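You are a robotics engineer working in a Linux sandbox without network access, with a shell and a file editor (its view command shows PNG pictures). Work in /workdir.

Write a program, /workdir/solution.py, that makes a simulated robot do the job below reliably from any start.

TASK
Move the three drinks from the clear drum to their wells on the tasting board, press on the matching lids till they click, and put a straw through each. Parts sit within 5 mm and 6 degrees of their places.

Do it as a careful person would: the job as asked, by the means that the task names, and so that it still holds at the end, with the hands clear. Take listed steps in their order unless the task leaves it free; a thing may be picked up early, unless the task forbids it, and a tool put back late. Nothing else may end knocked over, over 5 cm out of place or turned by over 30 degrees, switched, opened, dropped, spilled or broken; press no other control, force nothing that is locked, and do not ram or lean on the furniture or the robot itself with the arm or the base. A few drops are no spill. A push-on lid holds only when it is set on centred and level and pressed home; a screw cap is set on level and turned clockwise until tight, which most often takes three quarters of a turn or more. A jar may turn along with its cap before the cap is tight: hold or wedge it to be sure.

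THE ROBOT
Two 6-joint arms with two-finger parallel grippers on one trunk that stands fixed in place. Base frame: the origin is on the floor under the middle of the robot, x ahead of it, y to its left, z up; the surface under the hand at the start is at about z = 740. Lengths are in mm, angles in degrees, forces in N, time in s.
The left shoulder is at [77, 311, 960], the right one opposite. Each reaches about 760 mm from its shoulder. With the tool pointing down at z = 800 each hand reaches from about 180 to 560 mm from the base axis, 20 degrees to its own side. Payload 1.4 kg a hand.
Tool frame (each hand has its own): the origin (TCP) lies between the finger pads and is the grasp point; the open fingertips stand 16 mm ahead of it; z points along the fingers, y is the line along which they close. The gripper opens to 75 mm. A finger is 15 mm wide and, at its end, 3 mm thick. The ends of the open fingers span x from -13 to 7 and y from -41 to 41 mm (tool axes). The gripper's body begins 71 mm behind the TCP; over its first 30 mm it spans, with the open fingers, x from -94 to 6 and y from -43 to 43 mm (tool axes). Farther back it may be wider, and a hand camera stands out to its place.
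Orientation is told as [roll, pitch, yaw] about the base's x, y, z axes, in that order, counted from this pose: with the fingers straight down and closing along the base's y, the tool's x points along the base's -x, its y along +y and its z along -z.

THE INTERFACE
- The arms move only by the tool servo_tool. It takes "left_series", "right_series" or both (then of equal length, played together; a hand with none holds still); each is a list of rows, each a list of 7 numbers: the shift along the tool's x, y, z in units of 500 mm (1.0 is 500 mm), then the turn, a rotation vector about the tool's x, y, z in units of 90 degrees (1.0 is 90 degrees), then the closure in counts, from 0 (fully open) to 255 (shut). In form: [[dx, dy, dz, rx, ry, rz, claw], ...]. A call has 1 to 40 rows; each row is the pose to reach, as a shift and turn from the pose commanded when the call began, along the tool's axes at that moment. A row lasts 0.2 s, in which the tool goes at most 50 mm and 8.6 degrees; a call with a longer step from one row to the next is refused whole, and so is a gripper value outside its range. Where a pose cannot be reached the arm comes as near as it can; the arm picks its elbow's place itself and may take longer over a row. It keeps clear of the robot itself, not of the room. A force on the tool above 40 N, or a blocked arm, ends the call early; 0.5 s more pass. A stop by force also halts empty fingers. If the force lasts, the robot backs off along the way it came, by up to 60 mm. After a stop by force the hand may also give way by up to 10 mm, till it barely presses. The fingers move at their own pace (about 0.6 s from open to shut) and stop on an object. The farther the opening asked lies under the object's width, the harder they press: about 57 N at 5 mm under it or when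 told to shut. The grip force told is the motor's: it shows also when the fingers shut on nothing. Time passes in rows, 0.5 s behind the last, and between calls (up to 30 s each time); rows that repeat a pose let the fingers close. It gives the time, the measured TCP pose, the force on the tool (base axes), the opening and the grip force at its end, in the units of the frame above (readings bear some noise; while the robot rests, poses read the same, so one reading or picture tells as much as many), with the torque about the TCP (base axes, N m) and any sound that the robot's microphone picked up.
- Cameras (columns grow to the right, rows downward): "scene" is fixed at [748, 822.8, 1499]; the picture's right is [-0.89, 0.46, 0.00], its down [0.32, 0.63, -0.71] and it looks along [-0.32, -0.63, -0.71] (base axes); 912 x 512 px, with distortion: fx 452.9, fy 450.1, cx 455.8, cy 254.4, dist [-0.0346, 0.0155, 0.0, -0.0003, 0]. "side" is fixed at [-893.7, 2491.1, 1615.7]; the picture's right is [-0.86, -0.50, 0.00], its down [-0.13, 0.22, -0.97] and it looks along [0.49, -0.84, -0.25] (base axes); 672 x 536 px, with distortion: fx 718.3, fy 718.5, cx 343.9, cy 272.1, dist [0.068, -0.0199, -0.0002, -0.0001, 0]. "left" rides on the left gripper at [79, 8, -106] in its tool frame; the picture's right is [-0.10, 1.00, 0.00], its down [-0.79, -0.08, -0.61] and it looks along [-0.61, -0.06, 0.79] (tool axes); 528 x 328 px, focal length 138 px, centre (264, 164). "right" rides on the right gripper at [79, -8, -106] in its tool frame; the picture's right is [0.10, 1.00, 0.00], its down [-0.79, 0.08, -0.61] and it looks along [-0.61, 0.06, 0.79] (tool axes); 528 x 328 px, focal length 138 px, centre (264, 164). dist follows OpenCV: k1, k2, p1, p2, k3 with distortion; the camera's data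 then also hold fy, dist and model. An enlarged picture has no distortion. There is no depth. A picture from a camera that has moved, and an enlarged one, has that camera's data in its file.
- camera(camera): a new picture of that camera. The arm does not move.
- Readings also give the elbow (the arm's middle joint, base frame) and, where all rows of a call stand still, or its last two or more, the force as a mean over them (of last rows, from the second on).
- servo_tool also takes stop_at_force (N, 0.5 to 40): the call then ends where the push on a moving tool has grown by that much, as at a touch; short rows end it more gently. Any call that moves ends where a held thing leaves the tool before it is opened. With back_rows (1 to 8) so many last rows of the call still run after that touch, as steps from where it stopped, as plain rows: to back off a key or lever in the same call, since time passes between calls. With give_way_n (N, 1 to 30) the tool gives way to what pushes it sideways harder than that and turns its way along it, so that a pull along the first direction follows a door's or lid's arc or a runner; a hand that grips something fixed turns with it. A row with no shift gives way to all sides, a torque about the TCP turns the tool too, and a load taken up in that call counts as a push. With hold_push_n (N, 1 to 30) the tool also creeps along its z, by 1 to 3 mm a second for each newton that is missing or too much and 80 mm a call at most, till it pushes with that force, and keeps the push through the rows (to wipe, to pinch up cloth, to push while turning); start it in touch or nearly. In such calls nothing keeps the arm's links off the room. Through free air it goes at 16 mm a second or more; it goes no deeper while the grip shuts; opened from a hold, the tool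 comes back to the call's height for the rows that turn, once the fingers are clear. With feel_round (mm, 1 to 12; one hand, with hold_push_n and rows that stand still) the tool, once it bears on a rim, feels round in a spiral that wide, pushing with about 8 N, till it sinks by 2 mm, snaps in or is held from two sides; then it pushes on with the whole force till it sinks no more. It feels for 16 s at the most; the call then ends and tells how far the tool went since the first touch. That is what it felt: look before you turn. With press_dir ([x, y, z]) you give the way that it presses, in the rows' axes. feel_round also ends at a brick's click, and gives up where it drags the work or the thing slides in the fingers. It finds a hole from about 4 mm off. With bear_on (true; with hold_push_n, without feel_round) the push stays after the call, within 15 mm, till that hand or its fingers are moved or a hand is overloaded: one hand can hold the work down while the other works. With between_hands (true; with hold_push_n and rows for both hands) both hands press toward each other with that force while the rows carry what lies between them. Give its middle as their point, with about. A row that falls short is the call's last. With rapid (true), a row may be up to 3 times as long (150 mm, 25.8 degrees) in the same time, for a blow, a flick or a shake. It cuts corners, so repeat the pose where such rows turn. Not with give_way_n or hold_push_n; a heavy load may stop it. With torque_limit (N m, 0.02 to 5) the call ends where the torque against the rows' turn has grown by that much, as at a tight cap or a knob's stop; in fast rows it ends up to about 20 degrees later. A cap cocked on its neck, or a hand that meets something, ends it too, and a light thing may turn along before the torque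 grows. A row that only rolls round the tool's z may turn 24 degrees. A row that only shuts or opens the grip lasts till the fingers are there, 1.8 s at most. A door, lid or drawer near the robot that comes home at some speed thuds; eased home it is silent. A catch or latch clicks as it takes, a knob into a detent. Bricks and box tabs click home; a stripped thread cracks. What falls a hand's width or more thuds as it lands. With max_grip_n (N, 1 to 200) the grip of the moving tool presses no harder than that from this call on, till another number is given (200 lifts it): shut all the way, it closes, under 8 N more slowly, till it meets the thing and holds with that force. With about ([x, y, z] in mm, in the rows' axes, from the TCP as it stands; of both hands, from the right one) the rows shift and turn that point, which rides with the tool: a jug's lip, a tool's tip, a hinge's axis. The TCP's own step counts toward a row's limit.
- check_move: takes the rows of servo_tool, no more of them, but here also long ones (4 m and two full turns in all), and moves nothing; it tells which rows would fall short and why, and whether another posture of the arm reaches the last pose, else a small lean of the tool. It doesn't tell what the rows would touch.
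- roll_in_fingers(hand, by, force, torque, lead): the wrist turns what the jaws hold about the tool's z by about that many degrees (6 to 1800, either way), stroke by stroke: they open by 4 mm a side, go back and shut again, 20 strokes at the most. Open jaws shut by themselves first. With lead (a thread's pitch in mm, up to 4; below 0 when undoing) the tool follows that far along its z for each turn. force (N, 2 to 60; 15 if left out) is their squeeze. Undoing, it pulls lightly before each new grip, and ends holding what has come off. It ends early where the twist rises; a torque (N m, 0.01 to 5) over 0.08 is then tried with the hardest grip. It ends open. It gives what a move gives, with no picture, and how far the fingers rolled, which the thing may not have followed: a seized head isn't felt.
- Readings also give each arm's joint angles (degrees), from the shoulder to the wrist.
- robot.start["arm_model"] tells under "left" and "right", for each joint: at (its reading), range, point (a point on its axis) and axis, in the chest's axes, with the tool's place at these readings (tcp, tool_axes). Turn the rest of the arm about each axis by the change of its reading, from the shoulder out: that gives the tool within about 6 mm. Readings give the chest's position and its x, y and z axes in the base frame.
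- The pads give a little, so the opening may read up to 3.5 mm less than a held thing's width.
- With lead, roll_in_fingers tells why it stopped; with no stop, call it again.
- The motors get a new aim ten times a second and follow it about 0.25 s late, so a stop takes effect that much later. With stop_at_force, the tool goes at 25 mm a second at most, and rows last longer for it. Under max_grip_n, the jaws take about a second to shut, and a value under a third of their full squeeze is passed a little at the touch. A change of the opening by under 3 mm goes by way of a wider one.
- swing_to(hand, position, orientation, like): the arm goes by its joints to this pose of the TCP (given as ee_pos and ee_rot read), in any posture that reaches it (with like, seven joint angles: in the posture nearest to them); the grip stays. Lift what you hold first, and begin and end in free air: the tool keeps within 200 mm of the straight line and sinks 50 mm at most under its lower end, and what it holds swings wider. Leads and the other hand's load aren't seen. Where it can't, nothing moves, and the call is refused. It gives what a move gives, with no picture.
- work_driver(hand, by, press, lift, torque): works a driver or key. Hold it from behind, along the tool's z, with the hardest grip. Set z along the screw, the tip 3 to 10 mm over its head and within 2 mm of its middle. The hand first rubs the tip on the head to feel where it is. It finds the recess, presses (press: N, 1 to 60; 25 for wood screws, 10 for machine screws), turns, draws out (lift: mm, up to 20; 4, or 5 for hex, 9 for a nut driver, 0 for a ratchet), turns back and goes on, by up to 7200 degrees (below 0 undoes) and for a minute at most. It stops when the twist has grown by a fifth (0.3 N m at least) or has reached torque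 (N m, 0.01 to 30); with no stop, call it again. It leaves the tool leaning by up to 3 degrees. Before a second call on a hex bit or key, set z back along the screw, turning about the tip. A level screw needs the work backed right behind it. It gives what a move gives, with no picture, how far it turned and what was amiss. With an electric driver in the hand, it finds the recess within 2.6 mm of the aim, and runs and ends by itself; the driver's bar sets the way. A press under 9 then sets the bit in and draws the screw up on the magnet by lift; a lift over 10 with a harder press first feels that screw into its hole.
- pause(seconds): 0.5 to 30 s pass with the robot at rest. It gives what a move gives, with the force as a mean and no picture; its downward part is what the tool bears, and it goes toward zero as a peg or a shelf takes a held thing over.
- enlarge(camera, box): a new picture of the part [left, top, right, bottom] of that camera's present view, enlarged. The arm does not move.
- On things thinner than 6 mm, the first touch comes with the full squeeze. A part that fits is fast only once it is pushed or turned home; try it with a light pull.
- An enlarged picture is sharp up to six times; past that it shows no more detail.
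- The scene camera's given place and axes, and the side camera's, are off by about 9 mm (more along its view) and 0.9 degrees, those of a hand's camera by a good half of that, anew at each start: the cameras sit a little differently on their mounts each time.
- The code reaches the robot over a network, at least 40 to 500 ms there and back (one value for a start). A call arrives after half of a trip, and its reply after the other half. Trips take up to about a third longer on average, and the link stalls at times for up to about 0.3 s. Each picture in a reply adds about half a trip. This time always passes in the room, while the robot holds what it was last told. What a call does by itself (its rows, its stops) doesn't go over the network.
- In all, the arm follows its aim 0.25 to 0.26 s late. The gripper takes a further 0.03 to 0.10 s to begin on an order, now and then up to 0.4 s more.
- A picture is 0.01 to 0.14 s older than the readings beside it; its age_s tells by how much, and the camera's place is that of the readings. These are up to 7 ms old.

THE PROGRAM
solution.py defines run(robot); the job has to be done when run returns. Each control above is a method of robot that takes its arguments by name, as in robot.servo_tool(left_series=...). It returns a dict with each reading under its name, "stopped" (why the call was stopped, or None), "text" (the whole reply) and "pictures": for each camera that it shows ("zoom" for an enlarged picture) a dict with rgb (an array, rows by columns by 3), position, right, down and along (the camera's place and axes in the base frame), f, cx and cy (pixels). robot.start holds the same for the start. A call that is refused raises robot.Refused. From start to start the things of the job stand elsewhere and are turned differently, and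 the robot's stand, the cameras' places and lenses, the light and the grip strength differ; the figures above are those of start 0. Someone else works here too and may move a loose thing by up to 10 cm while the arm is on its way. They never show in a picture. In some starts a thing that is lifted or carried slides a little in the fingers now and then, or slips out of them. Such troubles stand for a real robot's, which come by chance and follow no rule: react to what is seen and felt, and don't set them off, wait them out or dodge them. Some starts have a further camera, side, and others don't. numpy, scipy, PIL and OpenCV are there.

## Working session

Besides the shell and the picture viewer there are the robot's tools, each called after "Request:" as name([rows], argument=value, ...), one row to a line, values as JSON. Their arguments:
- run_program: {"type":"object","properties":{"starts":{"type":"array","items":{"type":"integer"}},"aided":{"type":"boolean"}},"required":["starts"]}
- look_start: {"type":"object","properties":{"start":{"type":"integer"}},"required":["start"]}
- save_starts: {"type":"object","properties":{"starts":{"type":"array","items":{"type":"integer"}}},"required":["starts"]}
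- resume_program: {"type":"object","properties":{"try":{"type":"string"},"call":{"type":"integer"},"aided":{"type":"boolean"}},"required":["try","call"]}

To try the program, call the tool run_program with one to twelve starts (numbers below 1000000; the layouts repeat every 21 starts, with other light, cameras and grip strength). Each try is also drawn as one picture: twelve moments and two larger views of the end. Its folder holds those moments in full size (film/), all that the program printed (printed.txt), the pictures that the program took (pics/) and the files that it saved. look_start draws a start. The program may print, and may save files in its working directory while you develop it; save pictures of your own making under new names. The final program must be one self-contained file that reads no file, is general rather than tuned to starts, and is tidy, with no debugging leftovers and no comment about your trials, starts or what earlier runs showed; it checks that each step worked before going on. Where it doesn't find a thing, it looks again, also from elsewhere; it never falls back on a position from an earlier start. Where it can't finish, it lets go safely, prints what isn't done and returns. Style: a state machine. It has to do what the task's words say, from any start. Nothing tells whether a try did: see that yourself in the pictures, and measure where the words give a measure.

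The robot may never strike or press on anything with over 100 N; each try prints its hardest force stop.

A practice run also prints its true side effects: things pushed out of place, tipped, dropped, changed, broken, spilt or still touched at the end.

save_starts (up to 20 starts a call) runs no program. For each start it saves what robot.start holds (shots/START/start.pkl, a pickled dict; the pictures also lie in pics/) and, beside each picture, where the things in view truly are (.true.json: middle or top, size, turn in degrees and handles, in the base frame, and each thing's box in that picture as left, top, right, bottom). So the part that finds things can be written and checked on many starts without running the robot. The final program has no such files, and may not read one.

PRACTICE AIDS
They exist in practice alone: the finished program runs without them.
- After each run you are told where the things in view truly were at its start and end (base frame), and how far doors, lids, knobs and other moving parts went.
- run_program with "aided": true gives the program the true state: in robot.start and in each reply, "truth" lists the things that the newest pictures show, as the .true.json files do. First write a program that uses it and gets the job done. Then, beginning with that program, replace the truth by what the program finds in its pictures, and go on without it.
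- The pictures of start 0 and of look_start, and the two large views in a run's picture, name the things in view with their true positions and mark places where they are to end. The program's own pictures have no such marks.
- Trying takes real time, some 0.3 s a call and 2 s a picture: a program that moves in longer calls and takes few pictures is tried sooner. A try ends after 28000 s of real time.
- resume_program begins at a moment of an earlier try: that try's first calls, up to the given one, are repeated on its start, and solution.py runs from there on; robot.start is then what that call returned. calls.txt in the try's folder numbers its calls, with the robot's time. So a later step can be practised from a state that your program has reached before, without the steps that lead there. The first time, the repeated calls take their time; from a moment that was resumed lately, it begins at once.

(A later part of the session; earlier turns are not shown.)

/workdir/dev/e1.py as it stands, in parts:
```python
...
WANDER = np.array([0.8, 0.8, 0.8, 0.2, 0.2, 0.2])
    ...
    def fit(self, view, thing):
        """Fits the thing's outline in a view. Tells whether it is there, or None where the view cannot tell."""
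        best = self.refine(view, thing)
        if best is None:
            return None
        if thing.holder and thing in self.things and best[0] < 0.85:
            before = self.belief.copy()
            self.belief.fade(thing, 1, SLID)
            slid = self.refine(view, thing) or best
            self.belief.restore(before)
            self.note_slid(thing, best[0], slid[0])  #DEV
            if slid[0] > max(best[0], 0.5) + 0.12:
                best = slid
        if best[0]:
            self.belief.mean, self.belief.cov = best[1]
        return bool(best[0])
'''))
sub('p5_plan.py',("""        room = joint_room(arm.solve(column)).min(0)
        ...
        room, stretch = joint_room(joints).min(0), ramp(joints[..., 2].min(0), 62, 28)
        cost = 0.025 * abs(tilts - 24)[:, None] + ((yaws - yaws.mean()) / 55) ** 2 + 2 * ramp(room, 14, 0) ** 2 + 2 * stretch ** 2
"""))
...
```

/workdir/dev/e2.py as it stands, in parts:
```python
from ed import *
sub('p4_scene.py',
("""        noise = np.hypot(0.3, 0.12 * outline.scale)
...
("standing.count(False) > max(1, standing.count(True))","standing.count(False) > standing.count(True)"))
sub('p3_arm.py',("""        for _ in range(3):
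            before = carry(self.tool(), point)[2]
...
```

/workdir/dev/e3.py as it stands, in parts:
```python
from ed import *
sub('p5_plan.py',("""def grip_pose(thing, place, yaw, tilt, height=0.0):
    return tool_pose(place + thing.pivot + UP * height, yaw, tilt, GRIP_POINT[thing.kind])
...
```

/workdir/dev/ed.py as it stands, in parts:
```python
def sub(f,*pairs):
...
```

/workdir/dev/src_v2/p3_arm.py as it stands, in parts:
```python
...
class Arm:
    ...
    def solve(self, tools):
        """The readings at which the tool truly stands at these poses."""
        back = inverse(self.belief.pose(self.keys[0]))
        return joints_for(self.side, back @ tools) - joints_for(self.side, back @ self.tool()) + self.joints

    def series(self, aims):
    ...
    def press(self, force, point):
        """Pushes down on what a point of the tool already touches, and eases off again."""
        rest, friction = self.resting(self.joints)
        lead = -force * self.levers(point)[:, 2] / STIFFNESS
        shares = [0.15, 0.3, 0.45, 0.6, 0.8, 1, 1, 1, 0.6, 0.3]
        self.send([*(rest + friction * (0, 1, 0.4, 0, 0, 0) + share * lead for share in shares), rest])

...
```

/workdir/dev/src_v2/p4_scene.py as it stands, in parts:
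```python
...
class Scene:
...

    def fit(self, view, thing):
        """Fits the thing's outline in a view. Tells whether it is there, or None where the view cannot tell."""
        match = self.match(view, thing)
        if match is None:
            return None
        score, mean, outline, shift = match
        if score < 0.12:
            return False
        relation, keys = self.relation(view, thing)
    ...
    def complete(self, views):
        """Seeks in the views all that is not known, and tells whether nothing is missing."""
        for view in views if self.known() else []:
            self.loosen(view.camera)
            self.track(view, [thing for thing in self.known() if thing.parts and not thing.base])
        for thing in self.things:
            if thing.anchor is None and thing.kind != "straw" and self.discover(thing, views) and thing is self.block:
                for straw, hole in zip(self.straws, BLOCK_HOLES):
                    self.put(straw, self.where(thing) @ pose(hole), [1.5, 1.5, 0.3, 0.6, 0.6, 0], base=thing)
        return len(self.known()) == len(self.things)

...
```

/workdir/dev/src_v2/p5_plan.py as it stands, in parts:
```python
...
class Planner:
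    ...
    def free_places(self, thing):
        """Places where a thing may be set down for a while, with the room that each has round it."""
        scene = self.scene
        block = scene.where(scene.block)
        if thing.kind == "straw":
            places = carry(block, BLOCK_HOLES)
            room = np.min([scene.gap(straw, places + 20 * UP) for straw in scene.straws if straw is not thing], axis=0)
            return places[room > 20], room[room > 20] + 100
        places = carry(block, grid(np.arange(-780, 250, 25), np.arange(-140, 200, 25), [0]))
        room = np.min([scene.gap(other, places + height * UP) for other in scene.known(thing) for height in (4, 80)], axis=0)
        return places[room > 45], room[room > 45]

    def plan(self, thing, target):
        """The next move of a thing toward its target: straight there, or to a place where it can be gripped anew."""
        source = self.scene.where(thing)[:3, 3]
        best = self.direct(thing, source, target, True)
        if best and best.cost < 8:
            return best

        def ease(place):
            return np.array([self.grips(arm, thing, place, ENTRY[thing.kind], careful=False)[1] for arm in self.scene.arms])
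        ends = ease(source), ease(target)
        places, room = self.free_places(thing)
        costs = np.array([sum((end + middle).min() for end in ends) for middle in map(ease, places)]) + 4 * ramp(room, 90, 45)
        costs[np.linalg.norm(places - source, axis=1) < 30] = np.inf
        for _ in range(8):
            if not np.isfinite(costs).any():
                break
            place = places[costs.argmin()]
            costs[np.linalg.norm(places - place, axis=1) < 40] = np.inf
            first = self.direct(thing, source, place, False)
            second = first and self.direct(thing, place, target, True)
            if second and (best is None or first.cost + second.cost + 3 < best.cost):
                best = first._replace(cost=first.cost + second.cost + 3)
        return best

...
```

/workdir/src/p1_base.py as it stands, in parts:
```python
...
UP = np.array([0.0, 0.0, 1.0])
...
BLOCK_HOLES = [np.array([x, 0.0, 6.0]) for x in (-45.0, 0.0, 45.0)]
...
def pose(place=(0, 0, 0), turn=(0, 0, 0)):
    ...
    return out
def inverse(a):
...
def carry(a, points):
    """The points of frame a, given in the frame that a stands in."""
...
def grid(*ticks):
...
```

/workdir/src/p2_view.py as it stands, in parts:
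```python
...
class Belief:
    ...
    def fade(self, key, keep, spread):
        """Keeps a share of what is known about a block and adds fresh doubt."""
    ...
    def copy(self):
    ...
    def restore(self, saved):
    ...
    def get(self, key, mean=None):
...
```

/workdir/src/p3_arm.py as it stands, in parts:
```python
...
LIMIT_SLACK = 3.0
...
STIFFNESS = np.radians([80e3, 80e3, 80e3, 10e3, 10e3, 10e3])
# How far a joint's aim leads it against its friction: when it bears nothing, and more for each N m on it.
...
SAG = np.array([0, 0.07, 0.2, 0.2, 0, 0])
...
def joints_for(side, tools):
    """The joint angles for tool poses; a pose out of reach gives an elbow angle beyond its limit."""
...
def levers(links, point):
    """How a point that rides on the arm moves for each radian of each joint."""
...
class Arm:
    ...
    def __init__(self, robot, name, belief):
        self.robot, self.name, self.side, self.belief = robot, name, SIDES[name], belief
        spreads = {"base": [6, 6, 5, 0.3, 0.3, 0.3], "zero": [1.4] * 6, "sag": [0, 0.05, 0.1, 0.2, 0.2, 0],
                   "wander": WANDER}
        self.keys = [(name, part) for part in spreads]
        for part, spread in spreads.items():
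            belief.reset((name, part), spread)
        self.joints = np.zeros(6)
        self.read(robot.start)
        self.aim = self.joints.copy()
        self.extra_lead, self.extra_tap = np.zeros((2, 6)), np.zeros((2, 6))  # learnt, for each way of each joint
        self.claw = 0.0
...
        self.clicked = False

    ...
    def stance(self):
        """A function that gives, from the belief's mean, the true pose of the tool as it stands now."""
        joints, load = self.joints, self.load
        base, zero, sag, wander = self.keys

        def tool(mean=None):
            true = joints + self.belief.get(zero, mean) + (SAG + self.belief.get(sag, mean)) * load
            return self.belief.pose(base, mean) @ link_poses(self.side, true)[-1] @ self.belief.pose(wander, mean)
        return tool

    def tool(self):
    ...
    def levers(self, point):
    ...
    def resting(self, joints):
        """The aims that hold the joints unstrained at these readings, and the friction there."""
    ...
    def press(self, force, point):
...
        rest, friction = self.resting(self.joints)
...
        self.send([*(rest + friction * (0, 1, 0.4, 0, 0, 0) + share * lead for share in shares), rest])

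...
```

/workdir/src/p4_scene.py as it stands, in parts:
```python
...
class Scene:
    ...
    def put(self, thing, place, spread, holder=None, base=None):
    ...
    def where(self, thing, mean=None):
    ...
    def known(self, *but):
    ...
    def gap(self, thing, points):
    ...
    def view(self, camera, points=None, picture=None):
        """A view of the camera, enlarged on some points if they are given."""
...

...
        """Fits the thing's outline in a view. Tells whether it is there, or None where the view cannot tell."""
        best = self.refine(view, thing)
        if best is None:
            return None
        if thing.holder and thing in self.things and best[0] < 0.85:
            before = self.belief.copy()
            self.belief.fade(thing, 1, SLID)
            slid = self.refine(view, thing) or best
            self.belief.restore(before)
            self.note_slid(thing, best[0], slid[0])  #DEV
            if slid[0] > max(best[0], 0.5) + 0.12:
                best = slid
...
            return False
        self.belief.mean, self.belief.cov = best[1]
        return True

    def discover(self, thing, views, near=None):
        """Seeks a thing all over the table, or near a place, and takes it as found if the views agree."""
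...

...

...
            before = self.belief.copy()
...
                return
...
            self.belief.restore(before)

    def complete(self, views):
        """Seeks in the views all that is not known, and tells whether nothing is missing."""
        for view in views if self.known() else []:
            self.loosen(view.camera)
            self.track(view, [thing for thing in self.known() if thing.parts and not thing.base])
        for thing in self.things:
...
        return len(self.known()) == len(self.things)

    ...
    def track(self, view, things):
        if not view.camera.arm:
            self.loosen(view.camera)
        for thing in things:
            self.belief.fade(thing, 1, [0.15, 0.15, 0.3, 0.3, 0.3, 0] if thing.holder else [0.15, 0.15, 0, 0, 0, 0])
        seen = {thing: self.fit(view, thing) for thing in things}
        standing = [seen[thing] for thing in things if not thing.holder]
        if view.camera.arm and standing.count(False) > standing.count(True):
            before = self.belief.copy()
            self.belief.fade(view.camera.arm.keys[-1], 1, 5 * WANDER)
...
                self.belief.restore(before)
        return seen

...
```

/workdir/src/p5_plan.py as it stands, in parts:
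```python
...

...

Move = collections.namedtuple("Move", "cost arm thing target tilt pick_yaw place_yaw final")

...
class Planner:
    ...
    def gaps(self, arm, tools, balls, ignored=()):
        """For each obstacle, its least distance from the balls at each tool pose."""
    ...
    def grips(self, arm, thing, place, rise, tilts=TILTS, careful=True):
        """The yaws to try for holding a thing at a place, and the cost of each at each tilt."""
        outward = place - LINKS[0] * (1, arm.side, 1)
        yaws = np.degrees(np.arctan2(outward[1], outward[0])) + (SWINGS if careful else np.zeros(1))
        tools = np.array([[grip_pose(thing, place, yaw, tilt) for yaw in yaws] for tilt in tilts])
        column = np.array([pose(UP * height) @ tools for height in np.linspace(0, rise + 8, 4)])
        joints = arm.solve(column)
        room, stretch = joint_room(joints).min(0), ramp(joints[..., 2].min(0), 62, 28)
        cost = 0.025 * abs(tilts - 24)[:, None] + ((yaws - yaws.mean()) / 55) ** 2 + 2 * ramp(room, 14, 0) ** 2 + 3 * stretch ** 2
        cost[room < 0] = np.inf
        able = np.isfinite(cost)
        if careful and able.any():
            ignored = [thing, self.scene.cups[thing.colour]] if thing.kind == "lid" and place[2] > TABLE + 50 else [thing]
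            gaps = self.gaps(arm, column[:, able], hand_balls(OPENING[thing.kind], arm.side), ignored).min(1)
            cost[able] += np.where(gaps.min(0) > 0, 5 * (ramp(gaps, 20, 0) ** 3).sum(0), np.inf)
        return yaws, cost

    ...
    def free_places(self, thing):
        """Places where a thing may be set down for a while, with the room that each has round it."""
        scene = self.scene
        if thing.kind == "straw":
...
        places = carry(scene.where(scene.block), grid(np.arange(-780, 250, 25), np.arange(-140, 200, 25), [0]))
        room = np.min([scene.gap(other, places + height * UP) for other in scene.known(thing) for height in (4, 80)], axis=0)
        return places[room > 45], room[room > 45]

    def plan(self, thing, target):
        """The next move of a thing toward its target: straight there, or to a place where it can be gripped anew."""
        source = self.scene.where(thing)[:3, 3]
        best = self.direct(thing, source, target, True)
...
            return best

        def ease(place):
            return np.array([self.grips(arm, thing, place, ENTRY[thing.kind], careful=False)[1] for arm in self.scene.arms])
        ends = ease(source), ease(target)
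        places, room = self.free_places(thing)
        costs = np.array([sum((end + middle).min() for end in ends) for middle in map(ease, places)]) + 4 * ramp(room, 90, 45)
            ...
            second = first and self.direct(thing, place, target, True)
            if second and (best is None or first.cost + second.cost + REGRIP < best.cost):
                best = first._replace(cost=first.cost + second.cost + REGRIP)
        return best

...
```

View /workdir/pics/a.png

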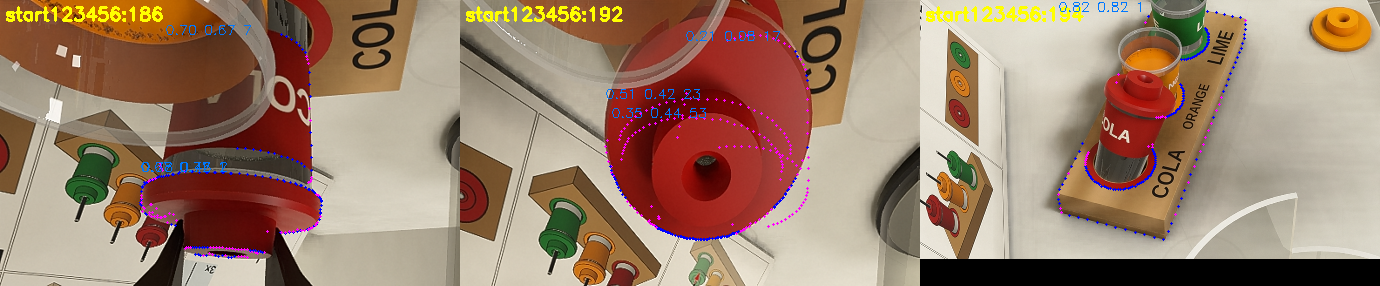

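```bash
cd /workdir/dev && cat > e5.py <<'EOF'
from ed import *
sub('p3_arm.py',("""        back = inverse(self.belief.pose(self.keys[0]))
        return joints_for(self.side, back @ tools) - joints_for(self.side, back @ self.tool()) + self.joints
""","""        base, zero, sag, wander = self.keys
        true = joints_for(self.side, inverse(self.belief.pose(base)) @ tools @ inverse(self.belief.pose(wander)))
        return true - self.belief.get(zero) - (SAG + self.belief.get(sag)) * self.load
"""),
('''        """Pushes down on what a point of the tool already touches, and eases off again."""
        rest, friction = self.resting(self.joints)
        lead = -force * self.levers(point)[:, 2] / STIFFNESS
        shares = [0.15, 0.3, 0.45, 0.6, 0.8, 1, 1, 1, 0.6, 0.3]
''','''        """Pushes down on what a point of the tool already touches, and eases off to a light push that stays."""
        self.weight = -LIGHT_PUSH
        rest, friction = self.resting(self.joints)
        lead = (LIGHT_PUSH - force) * self.levers(point)[:, 2] / STIFFNESS
        shares = [0, 0.15, 0.3, 0.5, 0.75, 1, 1, 1, 0.8, 0.6, 0.4, 0.2, 0.1]
'''),
("STIFFNESS =","LIGHT_PUSH = 3.5\nSTIFFNESS ="),
("        self.weight = 0.0\n","        self.weight = 0.0  # what the tool bears; below 0, what it pushes down with\n"))
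sub('p4_scene.py',("    def fit(self, view, thing):","    def fit(self, view, thing, least=0.0):"),
("""        if best[0]:
            self.belief.mean, self.belief.cov = best[1]
        return bool(best[0])
""","""        if best[0] <= least:
            return False
        self.belief.mean, self.belief.cov = best[1]
        return True
"""),
("""            self.belief.fade(view.camera.arm.keys[-1], 1, 5 * WANDER)
            seen.update({thing: self.fit(view, thing) for thing in things if not seen[thing]})
""","""            before = self.belief.copy()
            self.belief.fade(view.camera.arm.keys[-1], 1, 5 * WANDER)
            found = {thing: True for thing in things if not seen[thing] and self.fit(view, thing, 0.6)}
            seen.update(found)
            if not found:
                self.belief.restore(before)
"""),
("""            if thing.anchor is None and thing.kind != "straw" and self.discover(thing, views) and thing is self.block:
                for straw, hole in zip(self.straws, BLOCK_HOLES):
                    self.put(straw, self.where(thing) @ pose(hole), [1.5, 1.5, 0.3, 0.6, 0.6, 0], base=thing)
""","""            if thing.anchor is None:
                (self.discover_straw if thing.kind == "straw" else self.discover)(thing, views)
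"""),
("    def complete(self, views):",'''    def free_holes(self, straw):
        """The places in the block where no other straw is known to stand."""
        holes = carry(self.where(self.block), BLOCK_HOLES) if self.block.anchor is not None else []
        others = [other for other in self.known(straw) if other.kind == "straw"]
        return [hole for hole in holes if all(self.gap(other, hole + 20 * UP) > 20 for other in others)]

    def discover_straw(self, straw, views):
        """Seeks a straw in the free holes of the block."""
        for hole in self.free_holes(straw):
            before = self.belief.copy()
            self.put(straw, pose(hole), [1.5, 1.5, 0.3, 0.6, 0.6, 0], base=self.block)
            seen = [self.track(view, [self.block, straw])[straw] for view in views]
            self.note_seen(straw, seen)  #DEV
            if seen.count(True) >= max(seen.count(False), 1):
                return
            straw.anchor = None
            self.belief.restore(before)

    def complete(self, views):'''))
sub('p5_plan.py',("""        block = scene.where(scene.block)
        if thing.kind == "straw":
            places = carry(block, BLOCK_HOLES)
            room = np.min([scene.gap(straw, places + 20 * UP) for straw in scene.straws if straw is not thing], axis=0)
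            return places[room > 20], room[room > 20] + 100
        places = carry(block, grid(""","""        if thing.kind == "straw":
            places = np.reshape(scene.free_holes(thing), (-1, 3))
            return places, np.full(len(places), np.inf)
        places = carry(scene.where(scene.block), grid("""),
("+ 2 * stretch ** 2","+ 3 * stretch ** 2"),
("if best and best.cost < 8:","if best and best.cost < EASY:"),
("first.cost + second.cost + 3 < best.cost","first.cost + second.cost + REGRIP < best.cost"),
("cost=first.cost + second.cost + 3)","cost=first.cost + second.cost + REGRIP)"),
("Move = collections","# A move's cost grows with awkward postures and narrow gaps. Under EASY no better move is sought.\nEASY, REGRIP = 5.0, 2.0\n\nMove = collections"))
EOF
python3 e5.py; cd ..; sed -n 1,12p runs/027_start123456/trace.txt;  grep -n 'small\|scale >=' src/p4_scene.py
```

```text
SURVEY call 0 t 0 
  3 travel left [ 237.8  290.9 1051.6]  w 75.0
  6 travel right [ 239.6 -288.6 1052. ]  w 75.0
  10 travel left [ 370.1  130.9 1057.6]  w 75.0
  12 travel left [ 239.   290.2 1049.4]  w 75.0
  13 travel right [ 370.9 -129.5 1061. ]  w 75.0
  15 travel right [ 240.1 -288.7 1051.6]  w 75.0
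   peak board [518.  60. 740.] 240 4.1
     seen [True, True, True, True, None, True, True]
   peak block [ 474. -180.  740.] -90.0 6.5
     seen [True, True, True, True, True, True, True]
   peak green lid [ 366. -144.  740.] 0 5.7
135:        return out if len(out.points) >= count and out.scale >= scale else None
```

```bash
cd /workdir && ls && ls src dev && wc -l src/* && cat src/p6_job.py
```

```text
__pycache__
build.sh
ctx.sh
dev
mont.py
pics
runs
shots
solution.py
src
start0
sum.sh
dev:
a1.py
a10.py
a2.py
a3.py
a4.py
a5.py
a6.py
a7.py
a8.py
a9.py
b1.py
b2.py
b3.py
c1.py
cal.pkl
cal_008_start11.pkl
cal_008_start30.pkl
cal_008_start39.pkl
col.py
core0.py
d1.py
d2.py
d3.py
d4.py
d5.py
d6.py
e1.py
e2.py
e3.py
e4.py
e5.py
e6.py
ed.py
ef.py
f1.py
f2.py
f3.py
f4.py
f5.py
f6.py
f7.py
g1.py
geo.py
geo2.py
hooks.py
jt.py
kin.py
kin0.py
l17.py
l17b.py
leaf0.npy
leaf1.npy
leaf10.npy
leaf11.npy
leaf12.npy
leaf13.npy
leaf14.npy
leaf15.npy
leaf16.npy
leaf17.npy
leaf18.npy
leaf19.npy
leaf2.npy
leaf20.npy
leaf3.npy
leaf4.npy
leaf5.npy
leaf6.npy
leaf7.npy
leaf8.npy
leaf9.npy
ok.py
pic.py
pl1.py
pl2.py
rp.py
s1.py
s2.py
src_v1
src_v2
t1.py
t2.py
trace.py
u.py
w1.py
x1.py
x2.py
x3.py
x4.py
x5.py
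x6.py

src:
p1_base.py
p2_view.py
p3_arm.py
p4_scene.py
p5_plan.py
p6_job.py
  225 src/p1_base.py
  210 src/p2_view.py
  257 src/p3_arm.py
  340 src/p4_scene.py
  195 src/p5_plan.py
  309 src/p6_job.py
 1536 total


# ---------------------------------------------------------------- the job

# For each loose part: the opening that holds it, the grip's force and its weight.
HELD_OPENING = {"cup": 55.5, "lid": 32.0, "straw": 6.0}
SQUEEZE = {"cup": 20, "lid": 40, "straw": 40}
WEIGHT = {"cup": 1.2, "lid": 0.1, "straw": 0.1}
# How high a part sits over the floor of its well.
SEAT = {"cup": 0.0, "lid": LID_SEAT, "straw": STRAW_SEAT}
# For each thing that takes a part: how far its mouth lies over that part's seat.
MOUTH = {"board": BOARD_TOP - WELL_FLOOR, "cup": CUP_TOP - LID_SEAT, "lid": LID_SEAT + LID_TOP - STRAW_SEAT,
         "block": BLOCK_TOP - BLOCK_HOLES[0][2]}
# Where the left hand's camera looks over the table from: the tool's place, yaw and tilt.
LOOKOUTS = [((370, 130, 1060), -8, 38), ((400, 400, 1050), 15, 35), ((480, 200, 1040), -20, 50), ((300, 200, 1040), -20, 10)]
TRIES = 6


class Job:
    """The state machine. Each state is a method that does one step, checks it and returns the next state."""

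    def __init__(self, robot):
        self.robot, self.scene = robot, Scene(robot)
        self.planner = Planner(self.scene)
        self.calibrated = set()
        self.placed = {}
        self.failures = collections.Counter()
        self.move = self.colour = None

    def run(self):
        state = self.survey
        while state:
            try:
                state = state()
            except (Trouble, self.robot.Refused) as trouble:
                print(f"{state.__name__}: {trouble}")
                self.note_trouble()  #DEV
                thing = self.move and self.move.thing
                self.failures[thing] += 1
                state = self.recover if self.failures[thing] < 2 * TRIES else None
        self.report()

    # ---- what the states share

    def travel(self, arm, goal, thing=None):
        tools = self.planner.route(arm, arm.tool(), goal, arm.opening, thing, self.move.tilt if thing else 0, need=2)
        if tools is None:
            raise Trouble(f"there is no clear way for the {arm.name} hand")
        arm.follow(arm.solve(tools))

    def rest(self, arm):
        if np.linalg.norm((arm.tool() - rest_pose(arm))[:3, 3]) > 40:
            self.travel(arm, rest_pose(arm))

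    def seat(self, kind, colour):
        """Where a part's underside belongs, and the thing that it goes on."""
        scene = self.scene
        if kind == "cup":
            return carry(scene.where(scene.board), WELLS[colour]), scene.board
        under = (scene.cups if kind == "lid" else scene.lids)[colour]
        return scene.where(under)[:3, 3] + UP * (SEAT[kind] - SEAT[under.kind]), under

    def target(self):
        """Where the present move ends, and on what; on nothing means on the table."""
        if self.move.final:
            return self.seat(self.move.thing.kind, self.colour)
        return self.move.target, self.scene.block if self.move.thing.kind == "straw" else None

    def offset(self):
        """Where the part's underside is, from its target."""
        return self.scene.where(self.move.thing)[:3, 3] - self.target()[0]

    def grip_goal(self, height=0.0):
        """The tool pose at a height over the grip on the part, and the point of the tool that grips."""
        move, thing = self.move, self.move.thing
        place = carry(self.scene.where(thing), thing.pivot) - thing.pivot
        return grip_pose(thing, place, move.pick_yaw, move.tilt, height), grip_point(thing, move.tilt)

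    def held_goal(self, height=0.0):
        """The tool pose that holds the part upright at a height over its target, and the part's foot in the tool."""
        move = self.move
        tool, part = move.arm.tool(), self.scene.where(move.thing)
        foot = (inverse(tool) @ part)[:3, 3]
        goal = pose(turn=np.degrees(np.cross(part[:3, 2], UP))) @ tool
        goal = pose(turn=UP * wrap(move.place_yaw - np.degrees(np.arctan2(-goal[0, 1], goal[1, 1])))) @ goal
        return shifted(goal, self.target()[0] + UP * height - carry(goal, foot)), foot

    def holding(self):
        return abs(self.move.arm.opening - HELD_OPENING[self.move.thing.kind]) < 4

    def watch(self, things, overhead=False):
        """Looks at things from the hand, and from overhead too if that is asked for or the hand misses one.

        Returns those that are missing: in view, but not seen.
        """
        scene = self.scene
        seen = [scene.look(scene.cameras[self.move.arm], things)]
        if overhead or not all(map(seen[0].get, things)):
            seen.append(scene.look(scene.overhead, things))
        return {thing for thing in seen[0] if {result[thing] for result in seen} - {None} == {False}}

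    def watch_part(self, *others, overhead=False):
        """Looks at the part and at other things, which all have to be there."""
        thing = self.move.thing
        missing = self.watch([*others, thing], overhead)
        if thing in missing or thing.holder and not self.holding():
            raise Trouble(f"the {thing.name} is not where it should be")
        for other in others:
            if missing >= set(other.stack()):
                raise Trouble(f"the {other.name} is not where it should be")

    def close_in(self, look, aim, height, slack):
        """Looks and corrects till the tool is poised at a height over the pose that aim gives. Returns its height."""
        arm = self.move.arm
        for count in range(8):
            look()
            goal, point = aim()
            if arm.poise(goal, point, height, slack + 0.2 * count):
                return carry(arm.tool(), point)[2] - carry(goal, point)[2]
        raise Trouble(f"the {arm.name} hand does not settle")

    def report(self):
        missing = [f"the {DRINKS[colour]} drink's {kind}" for kind in SEAT for colour in COLOURS if (kind, colour) not in self.placed]
        print(f"Not done: {', '.join(missing)}." if missing else "Done: three drinks in their wells, with lids and straws.")

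    # ---- states

    def survey(self):
        """Looks over the table from several places and finds all that is not known."""
        scene, self.move = self.scene, None
        views = [] if scene.known() else [scene.view(camera) for camera in scene.cameras.values()]

        def look_from(arm):
            if arm not in self.calibrated and scene.calibrate(arm):
                self.calibrated.add(arm)
            views.append(scene.view(scene.cameras[arm]))
        for arm in scene.arms:
            self.rest(arm)
            look_from(arm)
        views.insert(0, scene.view(scene.overhead, grid((150, 850), (-550, 650), (TABLE, 900))))
        for place, yaw, tilt in LOOKOUTS:
            for arm in scene.arms:
                self.travel(arm, tool_pose(np.multiply(place, (1, arm.side, 1)), yaw * arm.side, tilt))
                look_from(arm)
                self.rest(arm)
            if scene.complete(views) and len(self.calibrated) == len(scene.arms):
                break
        return self.choose if {scene.board, scene.block} <= set(scene.known()) else self.finish

    def choose(self):
        """Plans the next move: all cups, then all lids, then all straws, and of each the far one first."""
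        scene, self.move = self.scene, None
        for arm in scene.arms:
            self.rest(arm)
        for under, kind in zip([None, *SEAT], SEAT):
            seats = {colour: self.seat(kind, colour)[0] for colour in COLOURS
                     if (kind, colour) not in self.placed and (not under or (under, colour) in self.placed)}
            options = []
            for colour in sorted(seats, key=lambda colour: -np.linalg.norm(seats[colour])):
                moves = [self.planner.plan(thing, seats[colour]) for thing in scene.known(*self.placed.values())
                         if thing.kind == kind and thing.colour in (None, colour) and self.failures[thing] < TRIES]
                options += [(move, colour) for move in moves if move]
                if any(move.cost < 8 for move, _ in options):
                    break
            if options:
                self.move, self.colour = min(options, key=lambda option: option[0].cost)
                return self.reach
        return self.finish

    def reach(self):
        """Takes the open hand over the part, and plans anew if anything has been moved meanwhile."""
        arm, thing = self.move.arm, self.move.thing
        arm.reset_aim()
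        if abs(arm.opening - OPENING[thing.kind]) > 3:
            arm.grip(OPENING[thing.kind])
        self.travel(arm, self.grip_goal(HOVER[thing.kind])[0])
        return self.choose if self.scene.review(arm) else self.grasp

    def grasp(self):
        """Lowers the fingers round the part, shuts them and lifts it."""
        scene, arm, thing = self.scene, self.move.arm, self.move.thing
        stop = 6.0 if thing.kind == "lid" else 0.0
        for height in (HOVER[thing.kind] - 15, stop):
            self.watch_part()
            arm.glide(self.grip_goal(height)[0])
        height = self.close_in(lambda: self.watch([thing]), self.grip_goal, stop, 1.3)
        if stop:
            arm.touch_down(self.grip_goal()[1], height)
            self.watch([thing])
        arm.grip(0, SQUEEZE[thing.kind])
        if not self.holding():
            raise Trouble(f"the fingers missed the {thing.name}")
        tool = arm.tool()
        middle = carry(tool, carry(inverse(tool) @ scene.where(thing), thing.pivot) * (1, 0, 1))
        scene.put(thing, pose(middle - thing.pivot, UP * self.move.pick_yaw), GRIPPED, holder=arm)
        arm.weight, arm.clicked = WEIGHT[thing.kind], False
        arm.glide(shifted(tool, UP * LIFT[thing.kind]), free=False)
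        self.watch_part()
        return self.bring

    def bring(self):
        """Carries the part over its target, and goes on to the target's new place if that has been moved."""
        arm, thing = self.move.arm, self.move.thing
        self.travel(arm, self.held_goal(ENTRY[thing.kind])[0], thing)
        if self.scene.review(arm):
            return self.redirect
        return self.enter if self.target()[1] and self.failures[thing] < TRIES + 3 else self.put_aside

    def redirect(self):
        """Plans the way on for the part in the hand: to its seat, or aside once it has failed too often."""
        thing, upright = self.move.thing, self.held_goal()[0]
        move = self.move._replace(tilt=np.degrees(np.arctan2(-upright[2, 0], -upright[2, 2])))
        self.move = self.planner.onward(move, self.seat(thing.kind, self.colour)[0] if self.failures[thing] < TRIES else None)
        return self.bring

    def put_aside(self):
        arm = self.move.arm
        arm.glide(self.held_goal(6)[0])
        arm.touch_down(self.held_goal()[1], self.offset()[2] + 1)
        return self.let_go

    def enter(self):
        """Lines the part up and lowers it into the mouth of what it goes on."""
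        arm, thing, support = self.move.arm, self.move.thing, self.target()[1]
        mouth, lid = MOUTH[support.kind], thing.kind == "lid"
        height = self.close_in(lambda: self.watch_part(support, overhead=True), lambda: self.held_goal(mouth - 1), 10, 0.9)
        arm.touch_down(self.held_goal()[1], height if lid else height + 5)
        self.watch_part(support, overhead=True)
        aside, above = np.linalg.norm(self.offset()[:2]), self.offset()[2] - mouth
        if not (arm.clicked or aside < 2.8 and above < 2 if lid else aside < 4.5 and above < -2.5):
            raise Trouble(f"the {thing.name} has not found its way in")
        return self.press if lid else self.sink

    def sink(self):
        """Takes a cup or a straw down to its seat, centred."""
        arm, thing, support = self.move.arm, self.move.thing, self.target()[1]
        arm.glide(self.held_goal(4)[0], free=False)
        height = self.close_in(lambda: self.watch_part(support), self.held_goal, 4, 1.3)
        arm.touch_down(self.held_goal()[1], height)
        self.watch_part(support)
        if self.offset()[2] > 3.5:
            raise Trouble(f"the {thing.name} has not gone all the way down")
        return self.let_go

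    def press(self):
        """Presses the lid, harder each time, till it clicks."""
        arm = self.move.arm
        for force in (6, 18, 24, 30):
            if not arm.clicked:
                arm.press(force, self.held_goal()[1])
        if not arm.clicked:
            raise Trouble(f"the {self.move.thing.name} has not clicked")
        return self.let_go

    def let_go(self):
        """Opens the fingers and lifts them off. A lid that has clicked is never pulled at again."""
        arm, thing = self.move.arm, self.move.thing
        place, support = self.target()
        if arm.clicked and thing.kind == "lid":
            self.placed["lid", self.colour] = thing
        self.scene.put(thing, pose(place + self.offset() * (1, 1, 0)), [2, 2, 2, 2, 2, 0], base=support)
        arm.weight = 0.0
        arm.grip(OPENING[thing.kind])
        arm.glide(shifted(arm.tool(), UP * HOVER[thing.kind]))
        return self.check

    def check(self):
        """Measures, with the hand clear, whether the part sits at its target."""
        scene, thing = self.scene, self.move.thing
        seen = [scene.look(scene.cameras[self.move.arm], thing.stack()[:2])[thing]]
        self.rest(self.move.arm)
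        seen.append(scene.look(scene.overhead, thing.stack())[thing])
        part, (place, support) = scene.where(thing), self.target()
        miss = carry(part, thing.pivot / 2) - thing.pivot / 2 - place
        self.note_check(thing, miss, lean_of(part))  #DEV
        if not any(seen) or self.move.final and (np.linalg.norm(miss) > 4.5 or lean_of(part) > 5):
            raise Trouble(f"the {thing.name} does not sit as it should")
        scene.put(thing, pose(place + miss * (1, 1, 0)), [0.6, 0.6, 0.3, 0.2, 0.2, 0], base=support)
        if self.move.final:
            self.placed[thing.kind, self.colour] = thing
        else:
            self.failures[thing] += 1
        return self.choose

    def recover(self):
        """Backs the hand off. A part that is still held is brought again; any other is sought and fetched anew."""
        if not self.move:
            return self.survey
        arm, thing = self.move.arm, self.move.thing
        if thing.holder and thing.kind == "lid" and arm.clicked:
            return self.let_go
        if thing.holder and self.holding():
            arm.glide(shifted(arm.tool(), UP * np.clip(ENTRY[thing.kind] - self.offset()[2], 0, ENTRY[thing.kind])), free=False)
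            self.watch([thing], overhead=True)
            return self.redirect
        arm.weight = 0.0
        arm.grip(OPENING[thing.kind])
        self.rest(arm)
        if thing.holder or not thing.base:
            thing.anchor = thing.holder = None
        return self.survey

    def finish(self):
        for arm in self.scene.arms:
            self.rest(arm)


def run(robot):
    Job(robot).run()
```

```bash
cd /workdir && cat src/p1_base.py && cat build.sh sum.sh
```

```text
"""Sets up the tasting board: cups into their wells, lids pressed on, a straw through each.

Lengths are in mm, angles in degrees, forces in N. A pose is a 4 x 4 matrix.
"""
import collections
import contextlib
import itertools
import re

import cv2
import numpy as np
from scipy.ndimage import gaussian_filter1d

TABLE = 740.0
COLOURS = ("red", "orange", "green")
DRINKS = dict(zip(COLOURS, ("cola", "orange", "lime")))
SIDES = {"left": 1, "right": -1}
UP = np.array([0.0, 0.0, 1.0])

# Sizes of the parts. A part's frame has its origin in the middle of its underside.
BOARD_HALF, BOARD_TOP, WELL_FLOOR = (135.0, 50.0), 30.0, 8.0
WELLS = {colour: np.array([85.0 * (k - 1), 8.0, WELL_FLOOR]) for k, colour in enumerate(COLOURS)}
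BLOCK_HALF, BLOCK_TOP = (70.0, 25.0), 50.0
BLOCK_HOLES = [np.array([x, 0.0, 6.0]) for x in (-45.0, 0.0, 45.0)]
CUP_TOP, LID_TOP, LID_FLANGE, STRAW_LENGTH = 86.0, 20.0, 7.5, 140.0
SLEEVE = (24.37, 33.2), (28.26, 75.6)  # radius and height of the edges of a cup's coloured band
CUP_SQUASH = 0.952  # how much of its width a cup keeps in the grip
LID_SEAT, STRAW_SEAT = 81.0, 4.0
DRUM_FLOOR, DRUM_RADIUS, DRUM_LOW, DRUM_HIGH = 14.0, 122.5, 50.0, 125.0
LEAFLET_HALF, LEAFLET_LENGTH, LEAFLET_LEAN = 210.0, 297.0, 27.0
WALLS = np.array([370.0, 420.0])  # beside and behind the table, in the frame of the straws' block
FULL_OPENING = 75.0
# Doubts about a pose, as shifts and turns: of a tool from one posture to the next, of a part that has just been
# gripped, and of one that may have slid in the fingers.
WANDER = np.array([0.8, 0.8, 0.8, 0.2, 0.2, 0.2])
GRIPPED = np.array([1.5, 1.0, 2.0, 2.0, 2.5, 0.0])
SLID = np.array([2.0, 0.2, 3.0, 0.3, 5.0, 0.0])


# ---------------------------------------------------------------- geometry

def rotation(vector):
    return cv2.Rodrigues(np.radians(np.asarray(vector, float)))[0]


def turn_of(matrix):
    """The rotation vector of a rotation or a pose."""
    m = matrix[:3, :3]
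    axis = np.array([m[2, 1] - m[1, 2], m[0, 2] - m[2, 0], m[1, 0] - m[0, 1]]) / 2
    sine = np.linalg.norm(axis)
    return axis * np.degrees(np.arctan2(sine, (np.trace(m) - 1) / 2)) / max(sine, 1e-12)


def pose(place=(0, 0, 0), turn=(0, 0, 0)):
    out = np.eye(4)
    out[:3, :3], out[:3, 3] = rotation(turn), place
    return out


def inverse(a):
    out = np.eye(4)
    out[:3, :3], out[:3, 3] = a[:3, :3].T, -a[:3, :3].T @ a[:3, 3]
    return out


def carry(a, points):
    """The points of frame a, given in the frame that a stands in."""
    return np.asarray(points) @ a[:3, :3].T + a[:3, 3]


def shifted(a, by):
    out = a.copy()
    out[:3, 3] += by
    return out


def lean_of(a):
    """The angle between a frame's z axis and the vertical."""
    return float(np.degrees(np.arccos(np.clip(a[2, 2], -1, 1))))


def tool_pose(place, yaw, tilt, point=(0, 0, 0)):
    """The tool with its own point at a place, its fingers tilted outward and closing level."""
    out = pose(turn=(0, 0, yaw)) @ pose(turn=(0, 180 - tilt, 0))
    return shifted(out, np.asarray(place) - carry(out, point))


def ramp(values, zero, one):
    return np.clip((values - zero) / (one - zero), 0, 1)


def wrap(angle):
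    return (angle + 180) % 360 - 180


def grid(*ticks):
    return np.array(list(itertools.product(*ticks)), float)


def level_offsets(reach, step):
    ticks = np.arange(-round(reach / step), round(reach / step) + 1) * step
    offsets = grid(ticks, ticks, [0])
    return offsets[np.linalg.norm(offsets, axis=1) <= reach + step / 2]


def circles(*rings, count=64):
    """Points on circles round the z axis, each given as (radius, height)."""
    angle = np.linspace(0, 2 * np.pi, count, endpoint=False)
    return np.vstack([np.c_[r * np.cos(angle), r * np.sin(angle), np.full(count, z)] for r, z in rings])


def box_points(half, top):
    return grid(np.linspace(-half[0], half[0], 12), (-half[1], half[1]), (0, top))


def corner_gap(*excess):
    """Signed distance to a solid, from the signed distances to its faces."""
    excess = np.array(excess)
    return np.linalg.norm(np.maximum(excess, 0), axis=0) + np.minimum(excess.max(0), 0)


def box_gap(p, half, top):
    return corner_gap(abs(p[..., 0]) - half[0], abs(p[..., 1]) - half[1], abs(p[..., 2] - top / 2) - top / 2)


def cone_gap(p, radii, heights):
    return corner_gap(np.hypot(p[..., 0], p[..., 1]) - np.interp(p[..., 2], heights, radii),
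                      np.maximum(heights[0] - p[..., 2], p[..., 2] - heights[1]))


def drum_gap(p):
    wall = abs(np.hypot(p[..., 0], p[..., 1]) - DRUM_RADIUS) - 3
    return np.minimum.reduce([cone_gap(p, (128, 128), (0, DRUM_FLOOR)),
                              corner_gap(wall, p[..., 2] - DRUM_LOW),
                              corner_gap(wall, p[..., 2] - DRUM_HIGH, -p[..., 0] - 5)])


def leaflet_gap(p):
    q = p @ rotation((0, LEAFLET_LEAN, 0))
    return corner_gap(-q[..., 0], abs(q[..., 1]) - LEAFLET_HALF, q[..., 2] - LEAFLET_LENGTH, p[..., 0] - 195)


def trunk_gap(p):
    """The distance from the plate and the shoulders, as far as the robot keeps clear of them."""
    shoulders = corner_gap(np.hypot(p[..., 0] - 60, abs(p[..., 1]) - 300) - 52, p[..., 2] - 1010)
    return np.minimum(corner_gap(p[..., 0] - 150, p[..., 2] - 860), shoulders)


# For each kind of thing: the signed distance to it, and its convex parts with their hues.
GAPS = {
    "board": lambda p: box_gap(p, BOARD_HALF, BOARD_TOP),
    "block": lambda p: box_gap(p, BLOCK_HALF, BLOCK_TOP),
    "cup": lambda p: cone_gap(p, (21, 30), (0, CUP_TOP)),
    "lid": lambda p: np.minimum(cone_gap(p, (32.5, 32.5), (0, LID_FLANGE)), cone_gap(p, (16.7, 16.7), (0, LID_TOP))),
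    "straw": lambda p: cone_gap(p, (3.5, 3.5), (0, STRAW_LENGTH)),
    "drum": drum_gap,
    "leaflet": leaflet_gap,
}
PARTS = {
    "board": [(circles((32, BOARD_TOP - WELL_FLOOR)) + WELLS[c], c) for c in COLOURS]
             + [(box_points(BOARD_HALF, BOARD_TOP), "wood")],
    "block": [(box_points(BLOCK_HALF, BLOCK_TOP), "wood")],
    "cup": [(circles(*SLEEVE), None)],
    "lid": [(circles((32.5, 0), (32.5, 5.3), (31.3, LID_FLANGE)), None),
            (circles((16.6, LID_FLANGE), (16.6, LID_TOP)), None)],
    "straw": [(circles((3.5, 0), (3.5, STRAW_LENGTH), count=16), "black")],
}
# Points that show a hue (weight above 0) or lack it (below 0) from any side, and the turns to try.
PRINTS = {"red": [(183, 88), (397, 41), (318, 72), (181, 208), (305, 226), (263, 42)],
          "green": [(240, 107), (321, 41), (373, 92), (242, 228), (381, 225), (186, 42)],
          "wood": [(211, 98), (345, 82), (211, 218), (342, 226), (75, 115), (200, 245)]}
MARKS = {
    "board": [(circles((28.5, BOARD_TOP - WELL_FLOOR), count=6) + WELLS[c], c, 0.4) for c in ("red", "green")]
             + [(grid((-126, -42, 42, 126), (-41, 41), [BOARD_TOP]), "wood", 0.5),
                (grid((-100, 0, 100), (-75, 75), [15]), "wood", -0.5)],
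    "block": [(grid((-62, -22, 22, 62), (-18, 18), [45]), "wood", 0.6),
              (np.vstack([grid((-45, 45), (-55, 55), [25]), grid((-100, 100), [0], [25])]), "wood", -0.6),
              (grid((-45, 0, 45), [0], (90, 130)), "grey", 0.5),
              (grid((-67, -22, 22, 67), [0], [120]), "grey", -0.5)],
    "cup": [(circles((24, 42), (26, 68), count=10), None, 1.3), (circles((46, 55), count=10), None, -1.3)],
    "lid": [(circles((12, LID_TOP), (28, 6), (29, 4), count=10), None, 1), (circles((41, 3), count=10), None, -1)],
    "straw": [(grid([0], [0], (70, 100, 130)), "grey", 1), (circles((14, 110), count=6), "grey", -1)],
    "drum": [(circles((127, 6), count=40), "grey", 2), (circles((141, 2), (112, DRUM_FLOOR), count=40), "grey", -2)],
    "leaflet": [(np.array([(0, LEAFLET_HALF - u, LEAFLET_LENGTH - v) for u, v in spots]) @ rotation((0, -LEAFLET_LEAN, 0)),
                 hue, 0.4) for hue, spots in PRINTS.items()],
}
TURNS = {"board": np.arange(0, 360, 6), "block": np.arange(-180, 0, 7.5), "leaflet": np.arange(-75, 76, 3)}
# The height at which a loose part is gripped, and the point of the tool that goes there.
GRIP_HEIGHT = {"cup": CUP_TOP, "lid": 15.0, "straw": 127.0}
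GRIP_POINT = {"cup": (-4, 0, -6), "lid": (2, 0, 10), "straw": (-1, 0, 4)}


def fingertip(opening, side):
    """The corners of a finger's end, in the tool's frame."""
    corners = [(6.5, 14, 2.6), (5.9, 15.4, 2.6), (4.5, 16, 2.6), (-5, 16, 2.6), (-6.5, 15, 2.6), (6.5, -8, 6.6), (-26, -8, 5.7)]
    return np.array([(x, side * (opening / 2 + y), z) for x, z, thick in corners for y in (0.1, thick)])


def hand_balls(opening, hand):
    """Balls (x, y, z, radius) that fill the hand, in the tool's frame. The last four are its camera."""
    balls = []
    for z in (14.5, 9, 3, -3, -10, -18, -27, -37, -48, -60):
        radius = np.interp(z, (-52, -8, 16), (12, 3.3, 1.3))
        back = np.interp(z, (-48, -36, -24, -8, 16), (-96, -59, -42, -26, -6.5))
        for x in np.linspace(back + radius, 6.5 - radius, 3 if z > 5 else 5):
            balls += [(x, side * (opening / 2 + radius), z, radius) for side in (-1, 1)]
    balls += [(x, y, -81, 18) for x in (-79, -56, -32, -9) for y in (-36, -12, 12, 36)]
    balls += [(-45, 0, z, 33) for z in (-115, -145, -175)]
    balls += [(-70, -43, -170, 42), (-95, 0, -170, 42), (-70, 43, -170, 42)]
    return np.array(balls + [(0, 0, -120, 14), (28, 0, -120, 14), (56, 5 * hand, -120, 14), (88, 9 * hand, -120, 20)])


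class Thing:
    """A thing of the scene. Its pose is kept in the tool that holds it, in the thing it sits in, or in the world."""

    def __init__(self, kind, name, colour=None):
        self.kind, self.name, self.colour = kind, name, colour
        self.parts = [(points, hue or colour) for points, hue in PARTS.get(kind, [])]
        self.marks = [(points, hue or colour, weight) for points, hue, weight in MARKS.get(kind, [])]
        self.pivot = UP * GRIP_HEIGHT.get(kind, 0)
        self.anchor = self.holder = self.base = None

    def stack(self):
        """The thing and all that it rests on."""
        return [self, *(self.base.stack() if self.base else [])]
#!/bin/bash
cd /workdir
if [ "$1" = final ]; then cat src/p[1-6]*.py | grep -v '#DEV' > solution.py; else cat src/p[1-6]*.py dev/trace.py > solution.py; fi
python3 -m py_compile solution.py && wc -l solution.py
#!/bin/bash
for d in /workdir/runs/$1_*; do echo "== $(basename $d): $(grep -c . $d/trace.txt) lines; $(grep '^REACH' $d/trace.txt | sed -E 's/.* ([a-z]+)->([a-z])[a-z]* (.)[a-z]* tilt ([0-9]+).*cost ([0-9.]+) final (.).*/\1-\2 \3\4 \5\6/' | sed 's/T$//; s/F$/*/; s/cup-/c/; s/lid-/l/; s/straw-/s/' | tr '\n' '|')"
grep -E 'TEXT|PRINT' $d/trace.txt | grep -v 'heard: snap$' | cut -c1-260; done
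```

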